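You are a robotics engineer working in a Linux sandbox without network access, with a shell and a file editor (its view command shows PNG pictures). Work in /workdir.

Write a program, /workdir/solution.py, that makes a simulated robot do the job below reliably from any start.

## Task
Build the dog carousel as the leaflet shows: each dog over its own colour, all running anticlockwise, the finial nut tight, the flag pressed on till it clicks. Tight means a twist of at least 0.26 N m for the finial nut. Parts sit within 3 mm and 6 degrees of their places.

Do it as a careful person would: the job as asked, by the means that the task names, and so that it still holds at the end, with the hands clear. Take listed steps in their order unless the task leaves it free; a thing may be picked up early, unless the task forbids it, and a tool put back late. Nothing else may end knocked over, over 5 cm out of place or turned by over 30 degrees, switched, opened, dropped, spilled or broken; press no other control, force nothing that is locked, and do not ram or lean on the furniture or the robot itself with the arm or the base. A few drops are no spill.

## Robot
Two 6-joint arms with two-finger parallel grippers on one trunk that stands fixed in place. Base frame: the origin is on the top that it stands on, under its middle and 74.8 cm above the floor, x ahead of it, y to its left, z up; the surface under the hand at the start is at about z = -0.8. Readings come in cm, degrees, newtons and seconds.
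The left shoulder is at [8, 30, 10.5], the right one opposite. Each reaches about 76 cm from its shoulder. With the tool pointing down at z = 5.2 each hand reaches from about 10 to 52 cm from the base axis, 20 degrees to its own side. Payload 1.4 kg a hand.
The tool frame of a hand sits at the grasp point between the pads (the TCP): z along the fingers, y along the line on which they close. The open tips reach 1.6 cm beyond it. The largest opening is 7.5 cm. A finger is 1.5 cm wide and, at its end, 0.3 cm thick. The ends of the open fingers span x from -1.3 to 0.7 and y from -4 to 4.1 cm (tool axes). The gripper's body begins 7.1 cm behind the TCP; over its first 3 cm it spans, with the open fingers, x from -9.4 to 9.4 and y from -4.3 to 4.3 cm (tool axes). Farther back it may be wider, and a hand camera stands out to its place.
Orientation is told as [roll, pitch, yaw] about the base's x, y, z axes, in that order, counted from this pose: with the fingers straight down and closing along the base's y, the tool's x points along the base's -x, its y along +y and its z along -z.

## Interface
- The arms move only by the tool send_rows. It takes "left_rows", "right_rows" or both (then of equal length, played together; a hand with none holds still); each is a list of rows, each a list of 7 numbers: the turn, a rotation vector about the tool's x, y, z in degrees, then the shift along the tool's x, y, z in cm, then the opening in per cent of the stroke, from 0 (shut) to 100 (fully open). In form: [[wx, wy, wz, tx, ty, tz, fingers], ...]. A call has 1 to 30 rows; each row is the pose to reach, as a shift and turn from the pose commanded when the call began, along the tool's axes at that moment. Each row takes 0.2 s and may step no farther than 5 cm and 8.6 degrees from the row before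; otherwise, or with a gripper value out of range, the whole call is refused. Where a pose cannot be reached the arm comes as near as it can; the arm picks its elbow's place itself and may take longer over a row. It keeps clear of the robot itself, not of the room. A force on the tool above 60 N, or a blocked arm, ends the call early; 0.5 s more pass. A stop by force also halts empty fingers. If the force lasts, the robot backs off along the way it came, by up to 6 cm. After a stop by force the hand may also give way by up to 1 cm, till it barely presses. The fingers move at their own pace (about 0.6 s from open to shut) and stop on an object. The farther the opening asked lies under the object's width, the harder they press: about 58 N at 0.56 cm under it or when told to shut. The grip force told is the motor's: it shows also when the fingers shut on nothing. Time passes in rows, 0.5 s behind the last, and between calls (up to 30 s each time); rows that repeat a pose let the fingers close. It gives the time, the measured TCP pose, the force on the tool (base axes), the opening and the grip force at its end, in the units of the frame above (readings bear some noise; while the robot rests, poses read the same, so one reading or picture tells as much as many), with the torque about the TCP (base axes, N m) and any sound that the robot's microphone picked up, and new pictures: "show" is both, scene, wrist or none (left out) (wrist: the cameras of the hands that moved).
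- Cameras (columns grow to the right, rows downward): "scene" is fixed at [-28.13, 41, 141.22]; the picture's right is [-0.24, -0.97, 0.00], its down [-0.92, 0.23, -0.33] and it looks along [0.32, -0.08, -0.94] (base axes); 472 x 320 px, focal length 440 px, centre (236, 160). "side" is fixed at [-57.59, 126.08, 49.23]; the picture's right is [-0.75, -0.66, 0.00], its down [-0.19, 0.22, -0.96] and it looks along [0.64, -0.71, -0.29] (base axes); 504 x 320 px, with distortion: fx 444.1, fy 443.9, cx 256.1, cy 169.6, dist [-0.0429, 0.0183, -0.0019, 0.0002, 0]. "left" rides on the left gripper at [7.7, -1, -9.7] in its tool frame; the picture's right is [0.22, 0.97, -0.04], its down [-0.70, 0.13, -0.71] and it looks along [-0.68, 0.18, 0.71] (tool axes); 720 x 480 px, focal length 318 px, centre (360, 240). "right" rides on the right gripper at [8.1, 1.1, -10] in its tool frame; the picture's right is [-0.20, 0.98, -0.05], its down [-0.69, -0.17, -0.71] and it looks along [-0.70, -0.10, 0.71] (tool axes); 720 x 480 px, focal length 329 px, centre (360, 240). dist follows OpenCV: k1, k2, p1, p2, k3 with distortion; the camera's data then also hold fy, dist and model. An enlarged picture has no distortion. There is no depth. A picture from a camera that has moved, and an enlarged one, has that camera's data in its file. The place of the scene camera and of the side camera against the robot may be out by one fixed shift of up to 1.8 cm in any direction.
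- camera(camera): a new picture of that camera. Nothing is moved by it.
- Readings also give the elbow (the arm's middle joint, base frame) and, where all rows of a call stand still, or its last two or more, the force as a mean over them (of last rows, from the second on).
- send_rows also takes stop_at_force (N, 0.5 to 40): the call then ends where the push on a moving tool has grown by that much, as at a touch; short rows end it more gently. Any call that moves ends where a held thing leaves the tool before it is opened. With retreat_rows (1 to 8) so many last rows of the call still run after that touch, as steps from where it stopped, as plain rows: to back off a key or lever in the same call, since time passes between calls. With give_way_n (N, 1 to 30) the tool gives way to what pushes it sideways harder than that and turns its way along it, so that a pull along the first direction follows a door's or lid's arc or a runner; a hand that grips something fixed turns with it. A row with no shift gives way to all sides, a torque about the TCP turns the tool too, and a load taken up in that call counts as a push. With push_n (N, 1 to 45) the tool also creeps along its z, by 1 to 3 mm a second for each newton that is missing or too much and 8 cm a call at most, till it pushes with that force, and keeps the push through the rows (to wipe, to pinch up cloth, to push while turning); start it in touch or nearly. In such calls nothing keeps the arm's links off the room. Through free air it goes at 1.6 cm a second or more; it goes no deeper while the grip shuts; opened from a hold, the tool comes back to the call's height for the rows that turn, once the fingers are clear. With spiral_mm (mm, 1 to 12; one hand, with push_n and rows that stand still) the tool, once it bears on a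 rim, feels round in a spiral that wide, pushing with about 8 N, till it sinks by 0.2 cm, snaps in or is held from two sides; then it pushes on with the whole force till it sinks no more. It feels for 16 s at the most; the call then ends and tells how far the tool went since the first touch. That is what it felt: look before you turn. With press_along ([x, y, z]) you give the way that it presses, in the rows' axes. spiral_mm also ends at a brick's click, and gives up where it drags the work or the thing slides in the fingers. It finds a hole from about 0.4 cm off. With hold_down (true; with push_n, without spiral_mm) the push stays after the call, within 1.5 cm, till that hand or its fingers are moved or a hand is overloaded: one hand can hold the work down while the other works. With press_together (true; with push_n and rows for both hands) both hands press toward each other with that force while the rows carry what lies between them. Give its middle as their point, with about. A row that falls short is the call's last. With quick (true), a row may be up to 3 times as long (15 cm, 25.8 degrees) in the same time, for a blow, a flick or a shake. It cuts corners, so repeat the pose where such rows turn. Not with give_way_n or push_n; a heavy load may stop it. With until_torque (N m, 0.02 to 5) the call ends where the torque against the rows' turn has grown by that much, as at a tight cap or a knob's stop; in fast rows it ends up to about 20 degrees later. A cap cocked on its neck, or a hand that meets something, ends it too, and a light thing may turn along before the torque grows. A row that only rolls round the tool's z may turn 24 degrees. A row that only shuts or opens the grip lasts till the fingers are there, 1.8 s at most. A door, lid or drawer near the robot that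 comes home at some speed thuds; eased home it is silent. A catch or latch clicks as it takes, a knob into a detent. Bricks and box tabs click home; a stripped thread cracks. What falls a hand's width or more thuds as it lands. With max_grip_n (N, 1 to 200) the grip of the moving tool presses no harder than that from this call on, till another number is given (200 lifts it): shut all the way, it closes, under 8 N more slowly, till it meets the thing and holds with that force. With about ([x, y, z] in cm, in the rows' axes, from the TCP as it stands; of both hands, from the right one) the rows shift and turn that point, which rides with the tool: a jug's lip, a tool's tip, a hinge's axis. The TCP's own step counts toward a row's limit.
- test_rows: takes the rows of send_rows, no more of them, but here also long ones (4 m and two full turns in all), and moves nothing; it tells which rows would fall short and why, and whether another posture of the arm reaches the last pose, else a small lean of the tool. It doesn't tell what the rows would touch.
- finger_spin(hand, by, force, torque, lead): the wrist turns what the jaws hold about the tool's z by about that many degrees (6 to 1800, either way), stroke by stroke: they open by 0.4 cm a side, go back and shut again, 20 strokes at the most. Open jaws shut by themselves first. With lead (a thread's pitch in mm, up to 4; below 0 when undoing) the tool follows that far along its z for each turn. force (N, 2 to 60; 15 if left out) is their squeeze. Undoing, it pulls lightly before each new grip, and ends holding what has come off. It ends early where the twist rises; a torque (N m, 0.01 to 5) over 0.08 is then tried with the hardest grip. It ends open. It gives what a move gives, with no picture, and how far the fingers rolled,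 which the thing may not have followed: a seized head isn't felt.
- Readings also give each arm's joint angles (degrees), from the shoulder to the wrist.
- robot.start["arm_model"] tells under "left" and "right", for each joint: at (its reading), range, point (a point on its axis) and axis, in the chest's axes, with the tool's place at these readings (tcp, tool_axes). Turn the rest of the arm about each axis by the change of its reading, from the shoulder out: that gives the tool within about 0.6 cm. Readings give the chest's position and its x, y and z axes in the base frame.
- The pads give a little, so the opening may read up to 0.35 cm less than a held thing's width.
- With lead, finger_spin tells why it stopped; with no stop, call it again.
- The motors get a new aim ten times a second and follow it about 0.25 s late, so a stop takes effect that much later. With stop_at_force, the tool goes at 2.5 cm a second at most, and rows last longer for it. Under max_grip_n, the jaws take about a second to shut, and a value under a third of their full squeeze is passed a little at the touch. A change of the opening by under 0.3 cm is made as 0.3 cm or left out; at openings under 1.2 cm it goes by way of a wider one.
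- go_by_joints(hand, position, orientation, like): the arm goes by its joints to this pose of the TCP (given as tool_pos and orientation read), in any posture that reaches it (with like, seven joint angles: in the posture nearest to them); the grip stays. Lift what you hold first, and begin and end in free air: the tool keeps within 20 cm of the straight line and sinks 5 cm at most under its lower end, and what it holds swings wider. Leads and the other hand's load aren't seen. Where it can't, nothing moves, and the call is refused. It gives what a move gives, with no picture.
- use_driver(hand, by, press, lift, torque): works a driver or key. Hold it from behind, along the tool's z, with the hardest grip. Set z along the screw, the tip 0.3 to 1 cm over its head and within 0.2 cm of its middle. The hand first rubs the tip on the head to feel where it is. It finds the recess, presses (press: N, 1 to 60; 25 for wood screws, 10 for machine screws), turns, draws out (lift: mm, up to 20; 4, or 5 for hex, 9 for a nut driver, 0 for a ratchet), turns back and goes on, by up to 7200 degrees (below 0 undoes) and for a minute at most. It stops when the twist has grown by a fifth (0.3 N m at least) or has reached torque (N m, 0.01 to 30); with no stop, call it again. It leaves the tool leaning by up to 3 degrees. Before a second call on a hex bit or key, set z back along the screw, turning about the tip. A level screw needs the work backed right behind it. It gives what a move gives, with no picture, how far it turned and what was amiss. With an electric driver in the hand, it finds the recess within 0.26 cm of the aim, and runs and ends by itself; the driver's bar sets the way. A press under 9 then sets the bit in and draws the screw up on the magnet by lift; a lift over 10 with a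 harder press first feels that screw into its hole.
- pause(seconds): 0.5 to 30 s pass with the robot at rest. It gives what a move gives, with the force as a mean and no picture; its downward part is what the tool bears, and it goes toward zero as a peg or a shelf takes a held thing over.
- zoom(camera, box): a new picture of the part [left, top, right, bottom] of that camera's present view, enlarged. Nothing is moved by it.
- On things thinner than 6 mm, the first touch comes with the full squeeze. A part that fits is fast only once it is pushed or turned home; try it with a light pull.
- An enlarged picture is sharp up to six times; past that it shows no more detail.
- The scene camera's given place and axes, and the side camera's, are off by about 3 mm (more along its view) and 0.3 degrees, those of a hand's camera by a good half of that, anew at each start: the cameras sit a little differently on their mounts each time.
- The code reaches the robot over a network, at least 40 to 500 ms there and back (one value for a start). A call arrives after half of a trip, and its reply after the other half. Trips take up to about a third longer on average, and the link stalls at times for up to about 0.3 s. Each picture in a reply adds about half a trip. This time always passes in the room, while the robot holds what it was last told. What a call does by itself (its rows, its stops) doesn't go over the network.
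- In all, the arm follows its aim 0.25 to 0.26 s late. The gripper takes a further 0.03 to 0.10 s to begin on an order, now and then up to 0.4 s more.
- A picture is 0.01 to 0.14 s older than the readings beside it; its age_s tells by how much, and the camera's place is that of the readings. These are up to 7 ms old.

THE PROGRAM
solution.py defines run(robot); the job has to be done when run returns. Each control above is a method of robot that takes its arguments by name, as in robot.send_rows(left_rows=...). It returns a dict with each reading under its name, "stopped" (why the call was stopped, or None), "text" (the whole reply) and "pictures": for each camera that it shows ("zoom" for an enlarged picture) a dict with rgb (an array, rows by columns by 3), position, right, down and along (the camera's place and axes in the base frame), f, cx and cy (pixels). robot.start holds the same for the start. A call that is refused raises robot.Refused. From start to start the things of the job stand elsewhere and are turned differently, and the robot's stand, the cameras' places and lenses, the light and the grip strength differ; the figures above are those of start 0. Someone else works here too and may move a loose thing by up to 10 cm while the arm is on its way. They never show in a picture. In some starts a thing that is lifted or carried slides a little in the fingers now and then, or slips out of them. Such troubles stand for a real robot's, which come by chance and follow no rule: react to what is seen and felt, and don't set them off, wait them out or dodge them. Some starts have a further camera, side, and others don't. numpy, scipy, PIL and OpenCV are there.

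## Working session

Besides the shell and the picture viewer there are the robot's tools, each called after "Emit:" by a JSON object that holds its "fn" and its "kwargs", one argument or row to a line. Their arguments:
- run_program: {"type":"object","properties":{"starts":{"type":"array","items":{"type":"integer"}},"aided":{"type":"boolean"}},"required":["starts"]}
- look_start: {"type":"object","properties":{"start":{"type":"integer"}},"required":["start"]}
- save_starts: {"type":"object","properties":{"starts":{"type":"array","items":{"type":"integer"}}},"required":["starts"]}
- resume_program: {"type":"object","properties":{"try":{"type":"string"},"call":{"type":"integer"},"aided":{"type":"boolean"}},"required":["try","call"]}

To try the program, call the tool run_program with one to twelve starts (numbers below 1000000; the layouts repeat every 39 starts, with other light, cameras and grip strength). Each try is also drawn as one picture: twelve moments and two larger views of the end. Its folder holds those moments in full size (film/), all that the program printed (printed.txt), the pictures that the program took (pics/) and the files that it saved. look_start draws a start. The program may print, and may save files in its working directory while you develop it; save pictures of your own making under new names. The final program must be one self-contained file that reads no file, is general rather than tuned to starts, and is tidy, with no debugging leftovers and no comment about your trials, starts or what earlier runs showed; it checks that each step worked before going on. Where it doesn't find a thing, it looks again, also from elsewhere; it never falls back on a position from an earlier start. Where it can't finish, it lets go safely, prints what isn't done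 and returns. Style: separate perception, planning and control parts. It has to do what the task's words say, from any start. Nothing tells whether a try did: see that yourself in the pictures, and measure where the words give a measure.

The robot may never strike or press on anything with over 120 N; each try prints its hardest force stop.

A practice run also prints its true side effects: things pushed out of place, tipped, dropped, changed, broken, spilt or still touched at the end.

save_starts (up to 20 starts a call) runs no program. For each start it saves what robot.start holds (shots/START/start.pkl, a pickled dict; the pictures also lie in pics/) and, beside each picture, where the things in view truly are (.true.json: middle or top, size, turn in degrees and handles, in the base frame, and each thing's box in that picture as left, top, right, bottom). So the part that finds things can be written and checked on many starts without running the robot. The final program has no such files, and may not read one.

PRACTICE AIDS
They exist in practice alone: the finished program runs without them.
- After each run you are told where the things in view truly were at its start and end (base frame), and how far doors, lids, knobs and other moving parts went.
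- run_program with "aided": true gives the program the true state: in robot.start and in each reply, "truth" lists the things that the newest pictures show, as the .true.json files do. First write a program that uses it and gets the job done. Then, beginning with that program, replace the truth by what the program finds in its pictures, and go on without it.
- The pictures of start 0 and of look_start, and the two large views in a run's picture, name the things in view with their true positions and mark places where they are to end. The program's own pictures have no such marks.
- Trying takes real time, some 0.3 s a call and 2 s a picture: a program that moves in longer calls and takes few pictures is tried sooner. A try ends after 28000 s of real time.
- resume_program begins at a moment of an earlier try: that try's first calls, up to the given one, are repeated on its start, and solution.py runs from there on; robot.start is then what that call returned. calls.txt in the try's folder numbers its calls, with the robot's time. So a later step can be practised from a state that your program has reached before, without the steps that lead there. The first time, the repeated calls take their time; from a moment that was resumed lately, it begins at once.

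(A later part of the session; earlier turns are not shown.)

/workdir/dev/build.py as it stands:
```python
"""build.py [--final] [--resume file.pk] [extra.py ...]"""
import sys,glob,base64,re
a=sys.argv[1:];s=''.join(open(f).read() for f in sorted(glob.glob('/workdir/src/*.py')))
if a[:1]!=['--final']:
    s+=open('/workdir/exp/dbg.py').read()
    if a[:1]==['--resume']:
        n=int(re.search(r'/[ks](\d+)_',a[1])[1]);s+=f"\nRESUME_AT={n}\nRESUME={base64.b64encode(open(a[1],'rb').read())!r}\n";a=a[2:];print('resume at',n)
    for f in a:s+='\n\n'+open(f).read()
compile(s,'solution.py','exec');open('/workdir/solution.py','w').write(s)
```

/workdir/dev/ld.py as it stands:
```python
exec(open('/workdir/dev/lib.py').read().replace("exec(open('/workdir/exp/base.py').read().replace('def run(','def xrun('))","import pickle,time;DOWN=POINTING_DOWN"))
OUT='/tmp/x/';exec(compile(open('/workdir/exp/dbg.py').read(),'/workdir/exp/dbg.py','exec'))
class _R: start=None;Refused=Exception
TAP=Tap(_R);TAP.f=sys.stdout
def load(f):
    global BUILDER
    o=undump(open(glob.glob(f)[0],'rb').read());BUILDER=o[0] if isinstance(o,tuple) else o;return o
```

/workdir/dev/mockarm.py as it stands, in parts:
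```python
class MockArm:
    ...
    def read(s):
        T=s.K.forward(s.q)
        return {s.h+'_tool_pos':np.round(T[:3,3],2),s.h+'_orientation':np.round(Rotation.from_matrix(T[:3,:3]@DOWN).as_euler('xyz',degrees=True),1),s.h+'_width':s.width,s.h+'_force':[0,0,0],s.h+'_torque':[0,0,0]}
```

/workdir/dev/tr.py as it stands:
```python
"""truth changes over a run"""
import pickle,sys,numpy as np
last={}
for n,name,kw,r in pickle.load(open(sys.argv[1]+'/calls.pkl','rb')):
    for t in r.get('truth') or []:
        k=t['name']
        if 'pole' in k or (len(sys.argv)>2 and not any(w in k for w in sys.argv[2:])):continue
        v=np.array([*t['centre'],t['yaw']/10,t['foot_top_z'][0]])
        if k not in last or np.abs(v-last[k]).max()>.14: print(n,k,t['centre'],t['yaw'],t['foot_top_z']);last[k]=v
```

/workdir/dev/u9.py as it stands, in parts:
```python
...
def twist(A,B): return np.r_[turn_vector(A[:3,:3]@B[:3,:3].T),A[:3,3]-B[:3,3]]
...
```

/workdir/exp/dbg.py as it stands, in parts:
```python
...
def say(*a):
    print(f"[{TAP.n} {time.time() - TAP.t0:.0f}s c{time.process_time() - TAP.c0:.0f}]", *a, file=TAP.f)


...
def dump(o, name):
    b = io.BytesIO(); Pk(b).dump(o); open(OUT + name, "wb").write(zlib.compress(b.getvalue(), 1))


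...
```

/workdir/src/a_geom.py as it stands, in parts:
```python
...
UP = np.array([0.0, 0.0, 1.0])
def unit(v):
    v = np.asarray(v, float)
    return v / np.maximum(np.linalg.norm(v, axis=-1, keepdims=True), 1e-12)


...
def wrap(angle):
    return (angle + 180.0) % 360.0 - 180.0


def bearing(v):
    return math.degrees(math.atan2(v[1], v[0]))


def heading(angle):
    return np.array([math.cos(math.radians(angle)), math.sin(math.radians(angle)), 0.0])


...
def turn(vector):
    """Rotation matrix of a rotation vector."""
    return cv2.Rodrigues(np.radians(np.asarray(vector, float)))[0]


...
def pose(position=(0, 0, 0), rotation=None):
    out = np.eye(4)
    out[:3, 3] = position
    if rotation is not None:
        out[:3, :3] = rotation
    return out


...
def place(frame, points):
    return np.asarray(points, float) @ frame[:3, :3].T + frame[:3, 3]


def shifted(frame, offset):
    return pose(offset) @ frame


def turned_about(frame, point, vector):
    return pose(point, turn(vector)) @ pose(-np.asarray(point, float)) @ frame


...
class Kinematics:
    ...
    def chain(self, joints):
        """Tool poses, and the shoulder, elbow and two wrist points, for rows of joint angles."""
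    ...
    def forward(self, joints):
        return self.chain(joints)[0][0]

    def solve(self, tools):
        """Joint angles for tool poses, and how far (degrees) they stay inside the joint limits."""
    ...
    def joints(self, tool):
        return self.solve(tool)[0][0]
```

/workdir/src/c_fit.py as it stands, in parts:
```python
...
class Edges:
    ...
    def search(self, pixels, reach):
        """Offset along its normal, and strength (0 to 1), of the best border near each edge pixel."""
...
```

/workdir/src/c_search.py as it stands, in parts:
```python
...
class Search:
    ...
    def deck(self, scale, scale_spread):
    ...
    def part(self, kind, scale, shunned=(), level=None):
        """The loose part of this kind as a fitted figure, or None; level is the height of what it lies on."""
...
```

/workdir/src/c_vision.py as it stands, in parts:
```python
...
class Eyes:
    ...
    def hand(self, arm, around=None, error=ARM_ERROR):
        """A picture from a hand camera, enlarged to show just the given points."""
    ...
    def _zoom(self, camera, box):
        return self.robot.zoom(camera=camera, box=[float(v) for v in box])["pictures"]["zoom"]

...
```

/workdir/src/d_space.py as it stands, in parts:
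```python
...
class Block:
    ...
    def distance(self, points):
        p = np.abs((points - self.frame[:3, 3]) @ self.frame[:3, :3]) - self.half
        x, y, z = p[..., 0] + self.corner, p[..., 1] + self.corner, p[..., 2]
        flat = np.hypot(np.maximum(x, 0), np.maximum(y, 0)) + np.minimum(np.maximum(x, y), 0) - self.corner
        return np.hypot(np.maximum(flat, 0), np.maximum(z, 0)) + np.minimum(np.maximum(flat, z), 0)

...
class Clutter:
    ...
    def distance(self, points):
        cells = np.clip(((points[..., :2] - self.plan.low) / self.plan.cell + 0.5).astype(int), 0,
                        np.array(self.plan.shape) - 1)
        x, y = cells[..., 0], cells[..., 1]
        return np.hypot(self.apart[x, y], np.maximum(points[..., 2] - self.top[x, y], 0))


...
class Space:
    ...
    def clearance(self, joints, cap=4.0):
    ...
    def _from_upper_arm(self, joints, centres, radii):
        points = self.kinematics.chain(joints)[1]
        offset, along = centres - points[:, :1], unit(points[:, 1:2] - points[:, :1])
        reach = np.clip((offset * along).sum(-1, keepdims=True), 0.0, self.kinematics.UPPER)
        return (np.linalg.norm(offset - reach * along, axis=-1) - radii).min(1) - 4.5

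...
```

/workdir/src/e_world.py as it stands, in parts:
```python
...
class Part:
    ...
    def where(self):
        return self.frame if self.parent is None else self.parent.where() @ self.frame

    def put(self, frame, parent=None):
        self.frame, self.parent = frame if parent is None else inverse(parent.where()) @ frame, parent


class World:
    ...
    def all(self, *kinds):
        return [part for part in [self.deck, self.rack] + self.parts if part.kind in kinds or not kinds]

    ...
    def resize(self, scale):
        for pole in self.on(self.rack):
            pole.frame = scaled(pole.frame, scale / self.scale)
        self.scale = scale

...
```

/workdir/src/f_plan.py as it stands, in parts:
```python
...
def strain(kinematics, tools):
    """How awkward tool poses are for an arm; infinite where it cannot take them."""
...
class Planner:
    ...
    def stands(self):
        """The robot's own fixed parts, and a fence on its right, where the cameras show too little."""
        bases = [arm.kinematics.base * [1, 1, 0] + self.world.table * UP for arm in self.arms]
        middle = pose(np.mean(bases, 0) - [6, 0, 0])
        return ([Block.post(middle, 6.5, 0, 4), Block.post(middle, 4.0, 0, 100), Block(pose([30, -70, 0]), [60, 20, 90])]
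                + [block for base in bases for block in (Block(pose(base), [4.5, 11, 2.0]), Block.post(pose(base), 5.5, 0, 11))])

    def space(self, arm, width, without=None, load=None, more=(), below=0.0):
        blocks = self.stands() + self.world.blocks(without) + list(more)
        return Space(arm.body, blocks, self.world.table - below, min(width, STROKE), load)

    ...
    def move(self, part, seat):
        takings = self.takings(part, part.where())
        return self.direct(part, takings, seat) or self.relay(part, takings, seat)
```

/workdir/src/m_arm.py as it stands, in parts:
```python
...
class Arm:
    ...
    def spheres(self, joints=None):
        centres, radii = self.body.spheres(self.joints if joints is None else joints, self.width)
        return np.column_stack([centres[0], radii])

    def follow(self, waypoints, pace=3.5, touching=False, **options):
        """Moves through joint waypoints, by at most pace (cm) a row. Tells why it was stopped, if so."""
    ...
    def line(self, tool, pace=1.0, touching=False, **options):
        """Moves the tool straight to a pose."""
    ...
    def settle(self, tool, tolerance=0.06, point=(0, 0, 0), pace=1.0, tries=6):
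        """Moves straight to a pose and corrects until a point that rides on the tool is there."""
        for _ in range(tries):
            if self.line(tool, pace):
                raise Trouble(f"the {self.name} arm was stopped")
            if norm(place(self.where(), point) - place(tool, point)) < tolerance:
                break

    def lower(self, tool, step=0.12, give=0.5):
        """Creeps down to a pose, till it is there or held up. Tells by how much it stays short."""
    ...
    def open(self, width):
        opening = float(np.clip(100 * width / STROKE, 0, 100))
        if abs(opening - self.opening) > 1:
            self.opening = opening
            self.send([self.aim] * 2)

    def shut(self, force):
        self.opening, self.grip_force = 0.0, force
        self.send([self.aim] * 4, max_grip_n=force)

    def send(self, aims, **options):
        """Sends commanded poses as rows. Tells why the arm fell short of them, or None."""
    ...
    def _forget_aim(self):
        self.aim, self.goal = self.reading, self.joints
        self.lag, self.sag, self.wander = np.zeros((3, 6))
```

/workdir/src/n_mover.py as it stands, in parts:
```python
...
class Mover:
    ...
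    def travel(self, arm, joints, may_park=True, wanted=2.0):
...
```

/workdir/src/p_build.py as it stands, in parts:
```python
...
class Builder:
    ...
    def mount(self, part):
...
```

```bash
cd /workdir && export OMP_NUM_THREADS=1 && cat > exp/rt.py <<'E'
def jac(K, q):
    T = K.forward(q); J = np.stack([twist(K.forward(q + e), T) * 1e3 for e in np.eye(6) / 1e3], 1)
    return J * np.array([1, 1, 1] + [.01 * 180 / np.pi] * 3)[:, None]
def truth(B, watcher, tag=""):
    B.eyes.hand(watcher, place(B.world.deck.where(), [[0, 0, 15], [0, 0, 21]]))
    T = {t["name"]: t for t in TAP.log[-1][3].get("truth", [])}
    say("  truth", tag, *[f"{k.split()[-1] if 'dog' not in k else k[:3]} {t['centre'] if 'dog' not in k else ''} y{t['yaw']:.0f} t{t['tilt']}" for k, t in T.items() if any(w in k for w in ("nut", "deck", "flag", "roof", "dog"))])
    return T
E
cat > exp/r2.py <<'E'
def fasten(self, part, move, entry, up, watcher):
    self.job = (part, move, entry, up, watcher); arm = move.arm
    arm.lower(shifted(entry, -1.3 * up), 0.1, 0.3)
    say("sunk", entry[2, 3] - arm.where()[2, 3]); y0 = truth(self, watcher, "down")["striped carousel roof"]["yaw"]
    dump(self, f"k{TAP.n:04d}_down.pk")
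    start = pose([*entry[:2, 3], arm.where()[2, 3]], entry[:3, :3]); axis = (start @ part.frame)[:3, 3]
    def state(tag):
        say(f"   {tag} F{arm.force} T{arm.torque} nut{part.where()[:3, 3] - axis} trail{arm.nominal.joints(arm.aim) - arm.joints} tau{-jac(arm.nominal, arm.joints).T @ np.r_[arm.torque, arm.force]}")
    for d in (0, .4, .8, 1.2, 1.6, 2.0, 1.0, 0):
        arm.line(shifted(start, -d * UP), 0.3, touching=True); state(d)
    truth(self, watcher, "pressed")
    for k in range(30):
        for a in range(0, 90, 45):
            way = [shifted(turned_about(start, axis, -b * UP), -1.0 * UP) for b in range(a, a + 46, 3)]
            st = arm.follow(arm.kinematics.solve(way)[0], 1.5, touching=True); state(f"turn {a + 45}")
        z = arm.where()[2, 3]
        arm.follow([arm.joints], touching=True)
        arm.open(move.grip.width + 1.2)
        T = truth(self, watcher, k)
        start[2, 3] = z + 0.1
        arm.follow(arm.kinematics.solve([turned_about(start, axis, -b * UP) for b in range(90, -1, -5)])[0])
        arm.settle(start, 0.08, tries=3)
        self.job2 = (start, axis); dump(self, f"k{TAP.n:04d}_s{k}.pk")
        if abs(wrap(T["striped carousel roof"]["yaw"] - y0)) > 40: break
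        arm.shut(40)
Builder.fasten = fasten
def resumed(B):
    nut, = B.world.all("nut")
    nut.put(pose([18.75, 29.2, B.world.table]))
    B.mount(nut)
E
python3 dev/build.py --resume runs/017_start9/k0989_nut.pk exp/rt.py exp/r2.py
```

```text
resume at 989
```

Emit:
{"fn": "resume_program", "kwargs": {
  "try": "017_start9",
  "call": 989,
  "aided": true
}}

```text
start 9: the program ran to its end; ended at 1601 s after 160 calls; force stops 0; side effects: the hand isn't clear of carousel crown; picture: runs/019_start9/film.png
truly, at the start (base frame, cm): carousel deck middle [34.0, 29.5, 8.1], turned 77.0 degrees; column foot middle [31.7, 44.0, -0.4], turned 139.0 degrees; carousel column middle [35.5, 62.2, 3.6], turned 11.0 degrees; carousel ceiling middle [45.1, 48.5, 0.6], turned -83.0 degrees; striped carousel roof middle [44.5, 6.2, 1.4], turned -82.0 degrees; carousel pole middle [21.2, 52.8, 5.0], turned -25.0 degrees; red card dog middle [16.2, 23.0, 0.5], turned 156.0 degrees; carousel pole middle [22.6, 49.5, 5.0], turned -102.0 degrees; orange card dog middle [20.0, 36.3, 0.5], turned 73.0 degrees; carousel pole middle [23.9, 46.3, 5.0], turned 18.0 degrees; yellow card dog middle [26.0, 7.9, 0.5], turned -100.0 degrees; carousel pole middle [24.5, 54.1, 5.0], turned -162.0 degrees; green card dog middle [17.6, 2.0, 0.5], turned -49.0 degrees; carousel pole middle [25.8, 50.9, 5.0], turned -131.0 degrees; blue card dog middle [31.8, 5.5, 0.5], turned 27.0 degrees; carousel pole middle [27.2, 47.6, 5.0], turned 67.0 degrees
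truly, at the end (base frame, cm): carousel deck middle [40.2, 32.9, 8.1], turned 37.0 degrees; column foot middle [40.1, 32.9, 1.6], turned 101.0 degrees; carousel column middle [40.2, 32.9, 6.5], turned -87.0 degrees; carousel ceiling middle [40.2, 32.9, 11.3], turned -135.0 degrees; striped carousel roof middle [40.2, 32.9, 13.6], turned -91.0 degrees; carousel pole middle [45.6, 33.8, 5.1], turned -146.0 degrees; red card dog middle [43.6, 29.0, 4.0], turned 39.0 degrees; carousel pole middle [35.1, 32.1, 5.1], turned 79.0 degrees; orange card dog middle [45.5, 34.0, 4.0], turned 95.0 degrees; carousel pole middle [36.9, 37.1, 5.1], turned -71.0 degrees; yellow card dog middle [42.0, 38.1, 4.0], turned 155.0 degrees; carousel pole middle [43.5, 28.9, 5.1], turned 79.0 degrees; green card dog middle [36.8, 37.0, 4.0], turned -144.0 degrees; carousel pole middle [38.4, 27.9, 5.1], turned 93.0 degrees; blue card dog middle [35.1, 32.0, 4.0], turned -82.0 degrees; purple card dog middle [38.5, 27.9, 4.0], turned -22.0 degrees
calls 1149 wall 656 cpu 13
```

```bash
cd /workdir; dev/lg runs/019_start9 . 200 | sed -n '7,200p' | grep -v shut | cut -c1-190
```

```text
1010 measure nut 88/104 deck 287/336 grip [-.06 -1.24 .03 -.05 .06 .06] slide [-.12 .07 .02] hand [.26 -.6 -. -.15 -.03 .29] 
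1016 measure nut 85/103 deck 281/351 grip [.13 .25 -.05 .01 -.01 -.01] slide [-. .01 -.04] hand [.32 -.53 . -.13 .07 .24] 
1038 lower 18 calls, short .66 F[-1. -.6 .8]
1038 sunk .6158263703969915
1039 truth down deck [33.9, 29.4, 8.1] y77 t0 roof [33.9, 29.4, 13.6] y-49 t0 red y76 t3 ora y137 t3 yel y-163 t3 gre y-106 t3 blu y-46 t1 pur y17 t3
1040 0 F[-3.7 -1.6 -3.1] T[.19 -.11 .08] nut[-.02 .04 .01] trail[.08 .29 -.45 .32 -.2 .09] tau[-.4 -.42 -1.46 -.9 .09 .01]
1041 .4 F[1.7 -1.6 5.4] T[.24 .1 .07] nut[-.01 .06 .] trail[.03 -.41 1.22 -1.14 -.19 .02] tau[-.36 1.15 1.76 .53 .01 -.09]
1042 .8 F[2.7 -2.4 8.2] T[.25 .26 .07] nut[.01 .08 -.01] trail[-.04 .09 1.46 -1.19 -.26 -.06] tau[-.57 1.63 2.62 .75 .12 -.12]
1043 1.2 F[1.1 -.3 9.5] T[.18 .2 .06] nut[.03 .05 -.03] trail[-.08 .14 2.23 -1.76 -.22 -.05] tau[-.01 2.16 2.76 .48 -.16 -.03]
1044 1.6 F[2. -.9 11.4] T[.25 .28 .05] nut[.03 .04 -.06] trail[-.12 1.15 1.99 -1.38 -.24 -.11] tau[-.18 2.5 3.45 .76 -.12 -.04]
1045 2.0 F[-1.7 -2.1 12.1] T[.24 .22 .06] nut[.06 .04 -.09] trail[-.09 1.8 2.1 -1.3 -.15 .03] tau[-.54 3.01 3.09 .02 .11 -.01]
1046 1.0 F[-4.6 1.6 2.2] T[-.04 -.23 .04] nut[.06 .01 -.05] trail[-.23 1.1 .35 .1 -.27 -.12] tau[.44 1.15 .01 -.79 -.23 .08]
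1047 0 F[-4.3 -.6 -4.7] T[. -.17 .01] nut[.18 .06 .04] trail[-.1 .21 -.78 1.11 -.23 -.04] tau[-.19 -.72 -1.97 -1.06 .13 .07]
1048 truth pressed deck [34.0, 29.4, 8.1] y77 t1 roof [34.1, 29.4, 13.7] y-49 t1 red y76 t3 ora y136 t3 yel y-163 t3 gre y-106 t3 blu y-46 t2 pur y17 t4
1049 turn 45 F[-3.1 -1. 2.] T[-.03 -.13 .11] nut[.18 -. -.09] trail[-.08 1.01 .47 .43 -.06 -.58] tau[-.18 .88 .14 -.52 .18 -.17]
1050 turn 90 F[.1 -2.5 3.2] T[.07 .13 .13] nut[.17 -.11 -.12] trail[-.03 1.07 .37 .28 .35 -.78] tau[-.56 .7 .73 -.07 .39 -.21]
1053 truth 0 deck [34.1, 29.5, 8.1] y74 t0 roof [34.1, 29.5, 13.6] y-52 t0 red y74 t3 ora y134 t3 yel y-165 t3 gre y-108 t3 blu y-48 t1 pur y14 t3
1059 turn 45 F[-6. -1.4 1.8] T[.04 -.18 .13] nut[.04 .04 -.15] trail[-.05 .86 .82 -.01 -.19 -.75] tau[-.28 1.09 -.41 -1.18 .17 -.19]
1060 turn 90 F[. .5 4.1] T[-.17 .13 .12] nut[.15 -.01 -.12] trail[-.15 .97 .76 .17 -.15 -1.12] tau[.26 .9 .98 -.03 .14 -.18]
1063 truth 1 deck [34.2, 29.5, 8.1] y73 t0 roof [34.2, 29.5, 13.6] y-53 t0 red y73 t3 ora y133 t3 yel y-167 t3 gre y-110 t3 blu y-50 t1 pur y13 t3
1068 turn 45 F[-1.7 -.2 2.6] T[-.15 .01 .09] nut[.27 .08 -.21] trail[.09 .97 .49 .77 -.13 -.71] tau[.03 .78 .44 -.29 .17 -.17]
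1069 turn 90 F[-2.3 -2.1 1.] T[-.01 .1 .06] nut[.57 .02 -.22] trail[.09 .46 .98 .73 .22 -.75] tau[-.53 .34 -.3 -.67 .34 -.23]
1072 truth 2 deck [34.7, 29.5, 8.1] y68 t0 roof [34.7, 29.5, 13.6] y-58 t0 red y68 t3 ora y128 t3 yel y-172 t3 gre y-114 t3 blu y-55 t2 pur y8 t3
1078 turn 45 F[-2.4 -.7 2.1] T[-.19 -.03 .09] nut[.38 .03 -.37] trail[-.02 .65 .61 .87 -.28 -1.] tau[-.12 .74 .19 -.45 .29 -.2]
1079 turn 90 F[-2.3 -.6 1.3] T[-.14 .13 .13] nut[.73 -.11 -.32] trail[.01 .83 .49 1.55 .42 -.9] tau[-.04 .37 -.23 -.67 .21 -.29]
1082 truth 3 deck [35.2, 29.2, 8.1] y63 t0 roof [35.2, 29.2, 13.6] y-63 t0 red y63 t3 ora y122 t3 yel y-177 t3 gre y-120 t2 blu y-60 t2 pur y3 t3
1087 turn 45 F[-2.1 -1. .1] T[-.16 -.01 .11] nut[.14 .08 -.53] trail[-.49 .9 .33 .64 -.59 -1.26] tau[-.17 .18 -.37 -.5 .27 -.22]
1088 turn 90 F[-2.2 .8 .3] T[-.2 -.01 .05] nut[.68 .2 -.5] trail[-.06 .65 .59 1.35 .03 -.7] tau[.28 .22 -.33 -.51 .03 -.15]
1091 truth 4 deck [35.3, 29.3, 8.1] y55 t0 roof [35.4, 29.3, 13.6] y-71 t0 red y55 t3 ora y115 t3 yel y175 t3 gre y-128 t3 blu y-68 t3 pur y-5 t3
1095 turn 45 F[-.7 -.6 2.] T[-.1 .02 .08] nut[.11 .26 -.66] trail[-.01 1.05 .24 .7 -.08 -.73] tau[-.09 .54 .43 -.1 .18 -.15]
1096 turn 90 F[-2.9 -1.4 .6] T[.04 .03 .14] nut[.79 .52 -.59] trail[.14 .68 .73 1.56 -.42 -.74] tau[-.24 .34 -.44 -.74 .14 -.27]
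1099 truth 5 deck [35.6, 29.4, 8.1] y48 t0 roof [35.7, 29.4, 13.6] y-78 t0 red y49 t3 ora y107 t3 yel y168 t3 gre y-135 t1 blu y-75 t2 pur y-12 t3
1105 turn 45 F[-4.4 -1.5 .8] T[.06 -.15 .05] nut[-.67 .25 -.9] trail[-.14 1.02 .31 -1.49 -.07 -.37] tau[-.36 .65 -.47 -.88 .18 -.11]
1106 turn 90 F[-5.6 -1.1 -.9] T[.03 -.13 .05] nut[-.49 .77 -1.01] trail[-.09 .84 .24 -1.16 -1.64 -.49] tau[-.21 .29 -1.22 -1.27 .08 -.23]
1109 truth 6 deck [35.8, 29.6, 8.1] y46 t0 roof [35.8, 29.6, 13.6] y-79 t0 red y48 t2 ora y105 t3 yel y166 t3 gre y-136 t3 blu y-75 t3 pur y-13 t0
1114 turn 45 F[-3.9 -1.1 3.9] T[.03 -.12 .07] nut[-.51 .48 -1.11] trail[.06 .97 .69 -1.42 -.46 -.5] tau[-.23 1.35 .49 -.66 .16 -.12]
1115 turn 90 F[-6.5 -3.2 -3.8] T[.07 -.06 .09] nut[-.31 .27 -1.78] trail[-.1 -.02 .11 -.85 -.04 -.43] tau[-.76 -.49 -2.32 -1.64 .31 -.36]
1118 truth 7 deck [37.1, 31.1, 8.1] y41 t0 roof [37.1, 31.1, 13.6] y-84 t0 red y43 t3 ora y100 t3 yel y160 t3 gre y-141 t0 blu y-80 t3 pur y-18 t3
1124 turn 45 F[-.5 -2.1 -1.4] T[.01 -.02 .06] nut[-.02 .17 -2.58] trail[-.23 .04 -.08 .21 -.45 -.55] tau[-.52 -.31 -.51 -.17 .3 -.14]
1125 turn 90 F[-3.3 -2.1 -2.6] T[.03 -.02 .06] nut[.07 .2 -2.64] trail[-.16 -.08 -.08 .17 -.37 -.29] tau[-.51 -.47 -1.42 -.87 .23 -.21]
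1128 truth 8 deck [37.7, 31.7, 8.1] y41 t0 roof [37.8, 31.7, 13.6] y-85 t0 red y43 t3 ora y99 t3 yel y159 t2 gre y-140 t0 blu y-80 t3 pur y-18 t3
1133 turn 45 F[-1.9 -.9 -2.] T[.02 . .05] nut[-.03 .16 -3.57] trail[-.02 -.07 -.25 .38 -.27 -.3] tau[-.2 -.43 -1.01 -.55 .09 -.09]
1134 turn 90 F[-2.6 -1.5 -2.1] T[.05 -.07 .08] nut[.12 .11 -3.61] trail[-.25 .03 -.44 .69 -.43 -.31] tau[-.33 -.35 -1.1 -.63 .12 -.17]
1137 truth 9 deck [39.1, 32.4, 8.1] y39 t0 roof [39.2, 32.4, 13.6] y-89 t1 red y41 t3 ora y97 t3 yel y157 t3 gre y-143 t0 blu y-81 t3 pur y-20 t3
1141 turn 45 F[-3.5 -2.1 -2.1] T[. -.08 .1] nut[-.04 .07 -4.48] trail[-.27 -.04 -.16 .3 -.47 -.34] tau[-.49 -.34 -1.35 -.86 .29 -.19]
1142 turn 90 F[.4 -1.7 .4] T[.03 .03 .08] nut[.06 .13 -4.5] trail[-.2 .15 -.4 .56 -.53 -.34] tau[-.39 .07 .14 .04 .25 -.11]
1145 truth 10 deck [40.2, 32.9, 8.1] y37 t0 roof [40.2, 32.9, 13.6] y-91 t1 red y39 t3 ora y95 t3 yel y155 t3 gre y-144 t0 blu y-82 t3 pur y-22 t3
1149 END
```

```bash
cd /workdir && cat > dev/zs.py <<'E'
import sys,glob,cv2,numpy as np,re
fs=sorted(glob.glob(sys.argv[1]+'/pics/*_zoom.png'),key=lambda f:int(re.search(r'(\d+)_zoom',f)[1]));fs=eval('fs['+sys.argv[3]+']');n=int(sys.argv[2])
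o=[np.uint8(255*(cv2.resize(cv2.imread(f),(720,480))/255)**.7) for f in fs]
while len(o)%n:o.append(o[0]*0)
m=np.vstack([np.hstack(o[j:j+n]) for j in range(0,len(o),n)]);s=min(1,1600/m.shape[1],1300/m.shape[0]);cv2.imwrite('/workdir/v/a.png',cv2.resize(m,None,fx=s,fy=s,interpolation=cv2.INTER_AREA));print(len(fs))
E
python3 dev/zs.py runs/019_start9 3 2:11
```

```text
9
```

View /workdir/v/a.png

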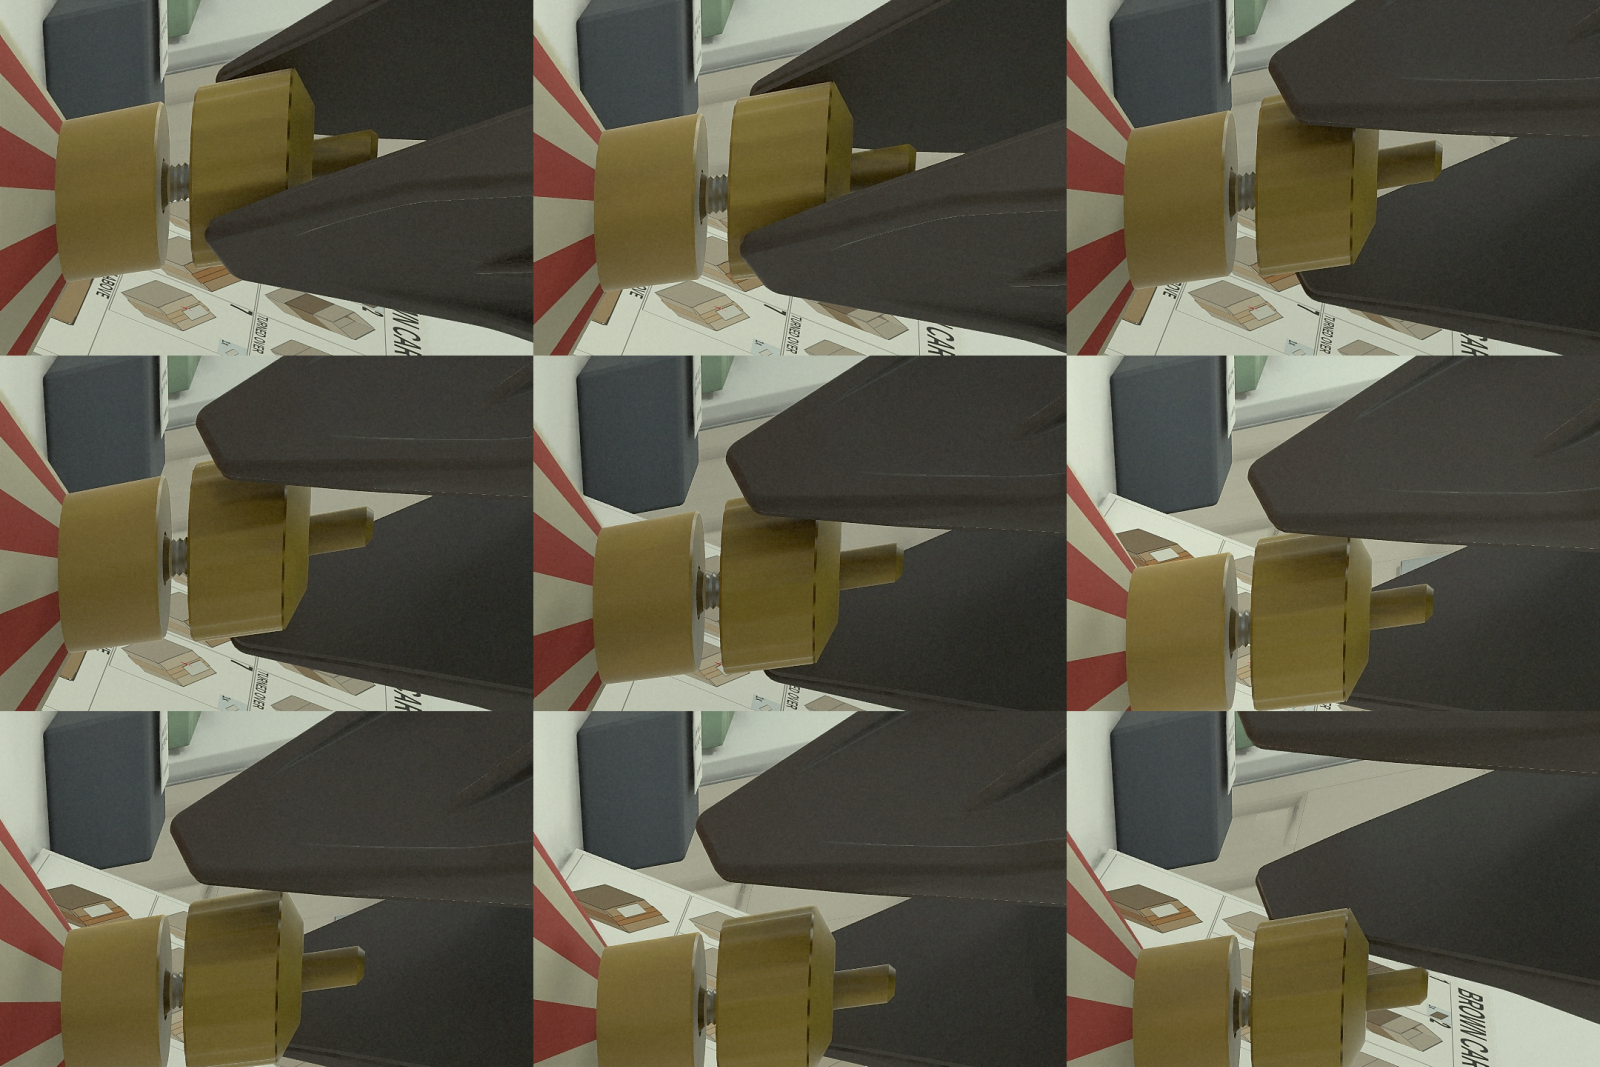

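```bash
cd /workdir && export OMP_NUM_THREADS=1 && ls runs/016_start9/k0*foot* && cat > exp/r3.py <<'E'
def resumed(B):
    arm = B.arms[0]; p = np.array([24.5, 16, B.world.table]); tip = np.array([0.45, 0, 1.6])
    arm.shut(20)
    for yaw, lean in ((0, 50), (-50, 45)):
        y = heading(bearing(p - arm.kinematics.base) + 90 + yaw); x = unit(np.cross(UP, y))
        T = pose(p, turn(-lean * y) @ np.stack([x, y, np.cross(x, y)], 1)) @ pose(-tip)
        B.mover.travel(arm, arm.kinematics.joints(shifted(T, 2 * UP)))
        arm.lower(shifted(T, -1 * UP), 0.3, 0.3)
        q0 = arm.joints + arm.sag; kp = np.array([80, 80, 80, 20, 20, 20.]); last = q0
        def J(q):
            f = lambda q: place(arm.nominal.forward(q), tip)
            return np.stack([(f(q + e) - f(q)) * 1e3 for e in np.eye(6) / 1e3], 1) * .01 * 180 / np.pi
        for F in (0, 6, 12, 18, 24, 12, 0):
            q = q0 + np.degrees(J(q0).T @ [0, 0, -F] / kp)
            st = arm.send(arm.nominal.chain(np.linspace(last, q, 8)[1:])[0]); last = q
            tr = q - arm.joints - arm.sag; Jq = J(arm.joints)
            f = np.linalg.solve(Jq[:, :3].T, 80 * np.radians(tr[:3]))
            say(F, "trail", tr, "moved", arm.joints + arm.sag - q0, "f", f, "F", arm.force, "T", arm.torque, "kp", (Jq.T @ f / np.radians(tr))[3:], st)
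        arm._forget_aim(); arm.line(shifted(T, 4 * UP))
E
python3 dev/build.py --resume runs/016_start9/k0077_foot.pk exp/rt.py exp/r3.py
```

```text
runs/016_start9/k0077_foot.pk
resume at 77
```

Emit:
{"fn": "resume_program", "kwargs": {
  "try": "016_start9",
  "call": 77,
  "aided": true
}}

```text
start 9: the program ran to its end; ended at 186 s after 4 calls; force stops 0; side effects: none; picture: runs/020_start9/film.png
truly, at the start (base frame, cm): carousel deck middle [34.0, 29.5, 8.1], turned 77.0 degrees; column foot middle [31.7, 44.0, -0.4], turned 139.0 degrees; carousel column middle [35.5, 62.2, 3.6], turned 11.0 degrees; carousel ceiling middle [45.1, 48.5, 0.6], turned -83.0 degrees; striped carousel roof middle [44.5, 6.2, 1.4], turned -82.0 degrees; carousel pole middle [21.2, 52.8, 5.0], turned -25.0 degrees; red card dog middle [16.2, 23.0, 0.5], turned 156.0 degrees; carousel pole middle [22.6, 49.5, 5.0], turned -102.0 degrees; orange card dog middle [20.0, 36.3, 0.5], turned 73.0 degrees; carousel pole middle [23.9, 46.3, 5.0], turned 18.0 degrees; yellow card dog middle [26.0, 7.9, 0.5], turned -100.0 degrees; carousel pole middle [24.5, 54.1, 5.0], turned -162.0 degrees; green card dog middle [17.6, 2.0, 0.5], turned -49.0 degrees; carousel pole middle [25.8, 50.9, 5.0], turned -131.0 degrees; blue card dog middle [31.8, 5.5, 0.5], turned 27.0 degrees; carousel pole middle [27.2, 47.6, 5.0], turned 67.0 degrees
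truly, at the end (base frame, cm): carousel deck middle [34.0, 29.5, 8.1], turned 77.0 degrees; column foot middle [31.7, 44.0, -0.4], turned 139.0 degrees; carousel column middle [35.5, 62.2, 3.6], turned 11.0 degrees; carousel ceiling middle [45.1, 48.5, 0.6], turned -83.0 degrees; striped carousel roof middle [44.5, 6.2, 1.4], turned -82.0 degrees; carousel pole middle [21.2, 52.8, 5.0], turned -25.0 degrees; red card dog middle [16.2, 23.0, 0.5], turned 156.0 degrees; carousel pole middle [22.6, 49.5, 5.0], turned -102.0 degrees; orange card dog middle [20.0, 36.3, 0.5], turned 73.0 degrees; carousel pole middle [23.9, 46.3, 5.0], turned 18.0 degrees; yellow card dog middle [26.0, 7.9, 0.5], turned -100.0 degrees; carousel pole middle [24.5, 54.1, 5.0], turned -162.0 degrees; green card dog middle [17.6, 2.0, 0.5], turned -49.0 degrees; carousel pole middle [25.8, 50.9, 5.0], turned -131.0 degrees; blue card dog middle [31.8, 5.5, 0.5], turned 27.0 degrees; carousel pole middle [27.2, 47.6, 5.0], turned 67.0 degrees
umed
    B.mover.travel(arm, arm.kinematics.joints(shifted(T, 2 * UP)))
    ~~~~~~~~~~~~~~^^^^^^^^^^^^^^^^^^^^^^^^^^^^^^^^^^^^^^^^^^^^^^^^
  File "solution.py", line 2033, in travel
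    self.go(arm, route[1:])
    ~~~~~~~^^^^^^^^^^^^^^^^
  File "solution.py", line 2008, in go
    raise Trouble(f"the {arm.name} arm was stopped: {stopped}")
<run_path>.Trouble: the left arm was stopped: out of reach

calls 81 wall 6 cpu 1
```

```bash
cd /workdir; dev/lg runs/020_start9 . 220
```

```text
78 shut .06 .1
81 > send_rows left hand out of reach, approached as far as the arm can: row 4 (row 4: the arm would meet the robot's body; short by 1.1 cm and 1.0 degrees)
81 !! TROUBLE the left arm was stopped: out of reach
81 Traceback (most recent call last):
81 END
```

```bash
cd /workdir && export OMP_NUM_THREADS=1 && cat > dev/w1.py <<'E'
exec(open('/workdir/dev/ld.py').read())
B=load('runs/020_start9/k*_end.pk');arm=B.arms[0];S=B.mover.space(arm)
print(arm.joints,S.clearance(arm.joints),strain(arm.kinematics,arm.where()));c,r=arm.body.spheres(arm.joints,0);print(S._from_upper_arm(arm.joints[None],c[:,:-12],r[:-12]),[ (b.distance(c)-r).min().round(1) for b in B.planner.stands()])
E
python3 dev/w1.py; sed -i 's/\[24.5, 16,/[40.5, 16,/; s/(-50, 45)/(50, 45)/' exp/r3.py; python3 dev/build.py --resume runs/016_start9/k0077_foot.pk exp/rt.py exp/r3.py
```

```text
[ 31.9  -49.56 163.71  14.42  87.98   4.9 ] [0.7] [1.17]
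[3.15] [np.float64(17.0), np.float64(19.4), np.float64(62.1), np.float64(1.5), np.float64(1.9), np.float64(36.1), np.float64(40.5)]
resume at 77
```

Emit:
{"fn": "resume_program", "kwargs": {
  "try": "016_start9",
  "call": 77,
  "aided": true
}}

```text
start 9: the program ran to its end; ended at 235 s after 37 calls; force stops 0; side effects: none; picture: runs/021_start9/film.png
truly, at the start (base frame, cm): carousel deck middle [34.0, 29.5, 8.1], turned 77.0 degrees; column foot middle [31.7, 44.0, -0.4], turned 139.0 degrees; carousel column middle [35.5, 62.2, 3.6], turned 11.0 degrees; carousel ceiling middle [45.1, 48.5, 0.6], turned -83.0 degrees; striped carousel roof middle [44.5, 6.2, 1.4], turned -82.0 degrees; carousel pole middle [21.2, 52.8, 5.0], turned -25.0 degrees; red card dog middle [16.2, 23.0, 0.5], turned 156.0 degrees; carousel pole middle [22.6, 49.5, 5.0], turned -102.0 degrees; orange card dog middle [20.0, 36.3, 0.5], turned 73.0 degrees; carousel pole middle [23.9, 46.3, 5.0], turned 18.0 degrees; yellow card dog middle [26.0, 7.9, 0.5], turned -100.0 degrees; carousel pole middle [24.5, 54.1, 5.0], turned -162.0 degrees; green card dog middle [17.6, 2.0, 0.5], turned -49.0 degrees; carousel pole middle [25.8, 50.9, 5.0], turned -131.0 degrees; blue card dog middle [31.8, 5.5, 0.5], turned 27.0 degrees; carousel pole middle [27.2, 47.6, 5.0], turned 67.0 degrees
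truly, at the end (base frame, cm): carousel deck middle [34.0, 29.5, 8.1], turned 77.0 degrees; column foot middle [31.7, 44.0, -0.4], turned 139.0 degrees; carousel column middle [35.5, 62.2, 3.6], turned 11.0 degrees; carousel ceiling middle [45.1, 48.5, 0.6], turned -83.0 degrees; striped carousel roof middle [44.5, 6.2, 1.4], turned -82.0 degrees; red card dog middle [16.2, 23.0, 0.5], turned 156.0 degrees; orange card dog middle [20.0, 36.3, 0.5], turned 73.0 degrees; carousel pole middle [23.9, 46.3, 5.0], turned 18.0 degrees; yellow card dog middle [26.0, 7.9, 0.5], turned -100.0 degrees; green card dog middle [17.6, 2.0, 0.5], turned -49.0 degrees; blue card dog middle [31.8, 5.5, 0.5], turned 27.0 degrees; carousel pole middle [27.2, 47.6, 5.0], turned 67.0 degrees; purple card dog middle [29.7, 14.6, 0.5], turned -9.0 degrees; finial nut middle [19.2, 30.3, 0.3], turned -110.0 degrees; carousel flag middle [48.7, 26.5, -0.4], turned 7.0 degrees; letter g block middle [34.1, -4.3, 0.3], turned -128.0 degrees
calls 114 wall 33 cpu 1
```

```bash
cd /workdir; dev/lg runs/021_start9 . 220
```

```text
78 shut .06 .1
87 lower 8 calls, short .90 F[-2.5 1.3 3.2]
88 0 trail [.05 .05 .06 -.11 .14 .03] moved [-.05 -.05 -.06 .11 -.14 -.03] f [-.12 -.16 -.19] F [. 1.9 .5] T [.03 .05 -.03] kp [-22.93 -13.69 14.92] None
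89 6 trail [.1 1.53 1.39 2.85 .06 .05] moved [-.1 -.02 .1 .03 .04 -.12] f [.5 -.58 -6.31] F [-.6 . 7.7] T [-.01 .01 .01] kp [18.61 -25.69 -5.83] None
90 12 trail [-.06 2.98 2.3 6.67 -.03 .04] moved [.06 .05 .69 -.9 .23 -.17] f [3.27 -1. -12.98] F [-5.2 4. 13.2] T [.02 .01 .01] kp [12.96 -261.95 -72.37] None
91 18 trail [.05 4. 3.46 9.78 .16 .12] moved [-.05 .55 1.02 -1.12 .14 -.32] f [2.25 -1.07 -16.89] F [-6.9 3.5 18.2] T [.05 -.11 -.01] kp [13.58 22.38 -22.27] None
92 24 trail [.2 5.29 4.01 14.22 .17 .11] moved [-.2 .78 1.96 -2.67 .24 -.38] f [5.45 -2.83 -23.4] F [-8.9 2.1 24.5] T [.09 -.28 .13] kp [10.95 .92 -16.55] None
93 12 trail [-.02 2.97 2.09 7.1 .01 .02] moved [.02 .07 .89 -1.33 .19 -.15] f [4.13 -1.49 -13.23] F [-5.9 3.2 10.5] T [-.01 -.16 -.05] kp [11.06 469.15 -116.36] None
94 0 trail [-.11 .19 -.53 .93 -.13 -.01] moved [.11 -.19 .53 -.93 .13 .01] f [3.65 -.95 -1.93] F [-1. 2.7 -.2] T [-.08 -.05 -.05] kp [-25.38 -41.34 102.85] None
106 lower 10 calls, short .87 F[-2.8 2.7 .2]
107 0 trail [.13 .03 .29 -.51 .04 -.04] moved [-.13 -.03 -.29 .51 -.04 .04] f [-1.53 .05 .31] F [-2.9 1.8 .5] T [-.03 -.07 .03] kp [-31.78 -105.86 68.65] None
108 6 trail [.01 1.29 1.45 .95 -1.15 .02] moved [-.01 .19 -.2 .43 -.07 -.09] f [-1.81 .64 -4.6] F [-2.6 .7 6.4] T [.07 -.12 .02] kp [47.89 16.91 -204.66] None
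109 12 trail [.04 2.56 2.75 2.21 -2.49 -.04] moved [-.04 .41 -.26 .55 .04 -.09] f [-3.1 .99 -9.32] F [-.3 -1.4 10.3] T [.15 .02 .] kp [37.52 16.24 220.03] None
110 18 trail [-.47 3.71 3.82 3.79 -4.78 -.1] moved [.47 .75 -.08 .34 1.11 -.09] f [-2.71 2.89 -13.77] F [-4.2 .9 19.] T [-.01 -.09 .04] kp [28.99 8.89 125.97] None
111 24 trail [-.7 4.76 4.73 5.35 -6.6 -.11] moved [.7 1.18 .25 .17 1.71 -.15] f [-2.59 3.75 -18.05] F [-2.9 -1.4 21.1] T [.02 -.08 .] kp [24.36 8.29 134.96] None
112 12 trail [-.6 2.4 2.36 2.8 -3.88 -.02] moved [.6 .57 .13 -.04 1.43 -.1] f [-.59 2.62 -9.11] F [-3.9 -.8 12.] T [.12 -.14 .05] kp [23.24 4.53 371.87] None
113 0 trail [-.38 -.33 .13 -.11 -1.29 .13] moved [.38 .33 -.13 .11 1.29 -.13] f [-1.19 1.93 2.04] F [-1.7 -1.6 -.1] T [.13 -.03 .07] kp [-169.56 -17.23 -46.34] None
114 END
```

```bash
cd /workdir && python3 dev/tr.py runs/016_start6 purple roof; dev/lg runs/016_start6 'MOUNT|TROUBLE|RELAY' 120 | tr '\n' ';'; dev/lg runs/016_start9 'refit' 110 | awk '{print $3,$4,$5,$6,$7}' | tr '\n' ';'; cat dev/u11.py; ls dev/*.pkl
```

```text
1 striped carousel roof [39.5, -13.6, 1.6] -97.0 [-0.8, 4.1]
57 striped carousel roof [35.3, -7.7, 1.6] -97.0 [-0.8, 4.1]
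78 == MOUNT foot;149 == MOUNT column;228 == MOUNT pole;281 == MOUNT pole;332 == MOUNT pole;394 == MOUNT pole;444 == MOUNT pole;497 == MOUNT pole;544 == MOUNT blue;606 == MOUNT green;660 == MOUNT yellow;715 == MOUNT orange;770 == MOUNT red;825 == MOUNT purple;829 !! TROUBLE the purple is gone;deck True 5 1578 .94;rack True 5 2205 .73;foot True 5 347 .91;column True 5 297 .63;blue True 5 180 .60;green True 5 125 .54;yellow True 5 244 .68;orange True 5 184 .71;red True 5 151 .62;purple True 5 193 .62;ceiling True 5 716 .92;roof True 5 523 .95;nut False 5 42 .31;flag True 5 209 .60;foot True 1 93 .89;foot True 1 111 .95;column True 1 169 .89;column True 1 192 .88;rack True 1 511 .78;rack True 1 612 .81;rack True 1 448 .79;rack True 1 573 .84;rack True 1 470 .78;rack True 1 578 .85;rack True 1 400 .82;rack True 1 487 .88;rack True 1 303 .82;rack True 1 330 .83;rack True 1 191 .91;rack True 1 242 .93;blue True 1 62 .76;blue True 1 65 .76;green True 1 68 .84;green True 1 74 .86;yellow True 1 46 .51;yellow True 1 49 .49;orange True 1 38 .50;orange True 1 41 .47;red True 1 59 .74;red True 1 58 .64;red True 1 60 .78;red True 1 64 .80;purple True 1 68 .85;purple True 1 67 .78;ceiling True 1 181 .94;ceiling True 1 207 .94;roof True 1 137 .96;roof True 1 157 .92;exec(open('dev/lib.py').read())
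class R: start=pickle.load(open('shots/2/start.pkl','rb'))
A=Arm(R,'left');B=Arm(R,'right')
for off in(-5,0):
 A.kinematics.offsets[3]=off
 for r in(22,26,30,36,42,48):
  for yaw in(0,30):
    W=World(-.3);W.scale=1.0;P=Planner(W,[A,B]);W.deck.put(pose([6+r,30,W.table])@spin(yaw));msg=f'off{off} r{r} y{yaw}:';t0=time.time();slots=[0,1,5,2,4,3]
    for p in W.parts:
        if p.kind=='pole':p.slot=slots.pop(0)
        seat=W.seat(p.kind,p.slot);F=pose([12,62,W.table])
        fr=[F@spin(a)@(rests('flag')[0] if p.kind=='flag' else np.eye(4)) for a in((80,170,260) if p.kind in DOGS+('flag',) else (0,))]
        T=sorted([t for f in fr for t in P.takings(p,f,[A])],key=lambda m:m.cost);m=P.direct(p,T,seat)
        if m is None: msg+=f' {p.kind[:3].upper()}!'
        elif p.kind!='pole' or p.slot==0:
            h=m.grip.hold;msg+=f' {p.kind[:3]} {math.degrees(math.atan2(-h[0,2],-h[2,2])):.0f}{"N" if p.kind in DOGS and m.grip.width>2 else ""}/{m.drop:.0f}/{m.cost:.1f}'
        p.put(seat,W.deck)
    print(msg,'%.0fs'%(time.time()-t0))
dev/cal1.pkl
dev/cal11.pkl
dev/cal2.pkl
dev/cal3.pkl
dev/cal31.pkl
dev/cal6.pkl
dev/cal9.pkl
dev/close.pkl
dev/sv0.pkl
dev/sv1.pkl
dev/sv11.pkl
dev/sv119.pkl
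dev/sv25.pkl
dev/sv3.pkl
dev/sv31.pkl
dev/sv4.pkl
dev/sv44.pkl
dev/sv55.pkl
dev/sv6.pkl
dev/sv70.pkl
dev/sv9.pkl
```

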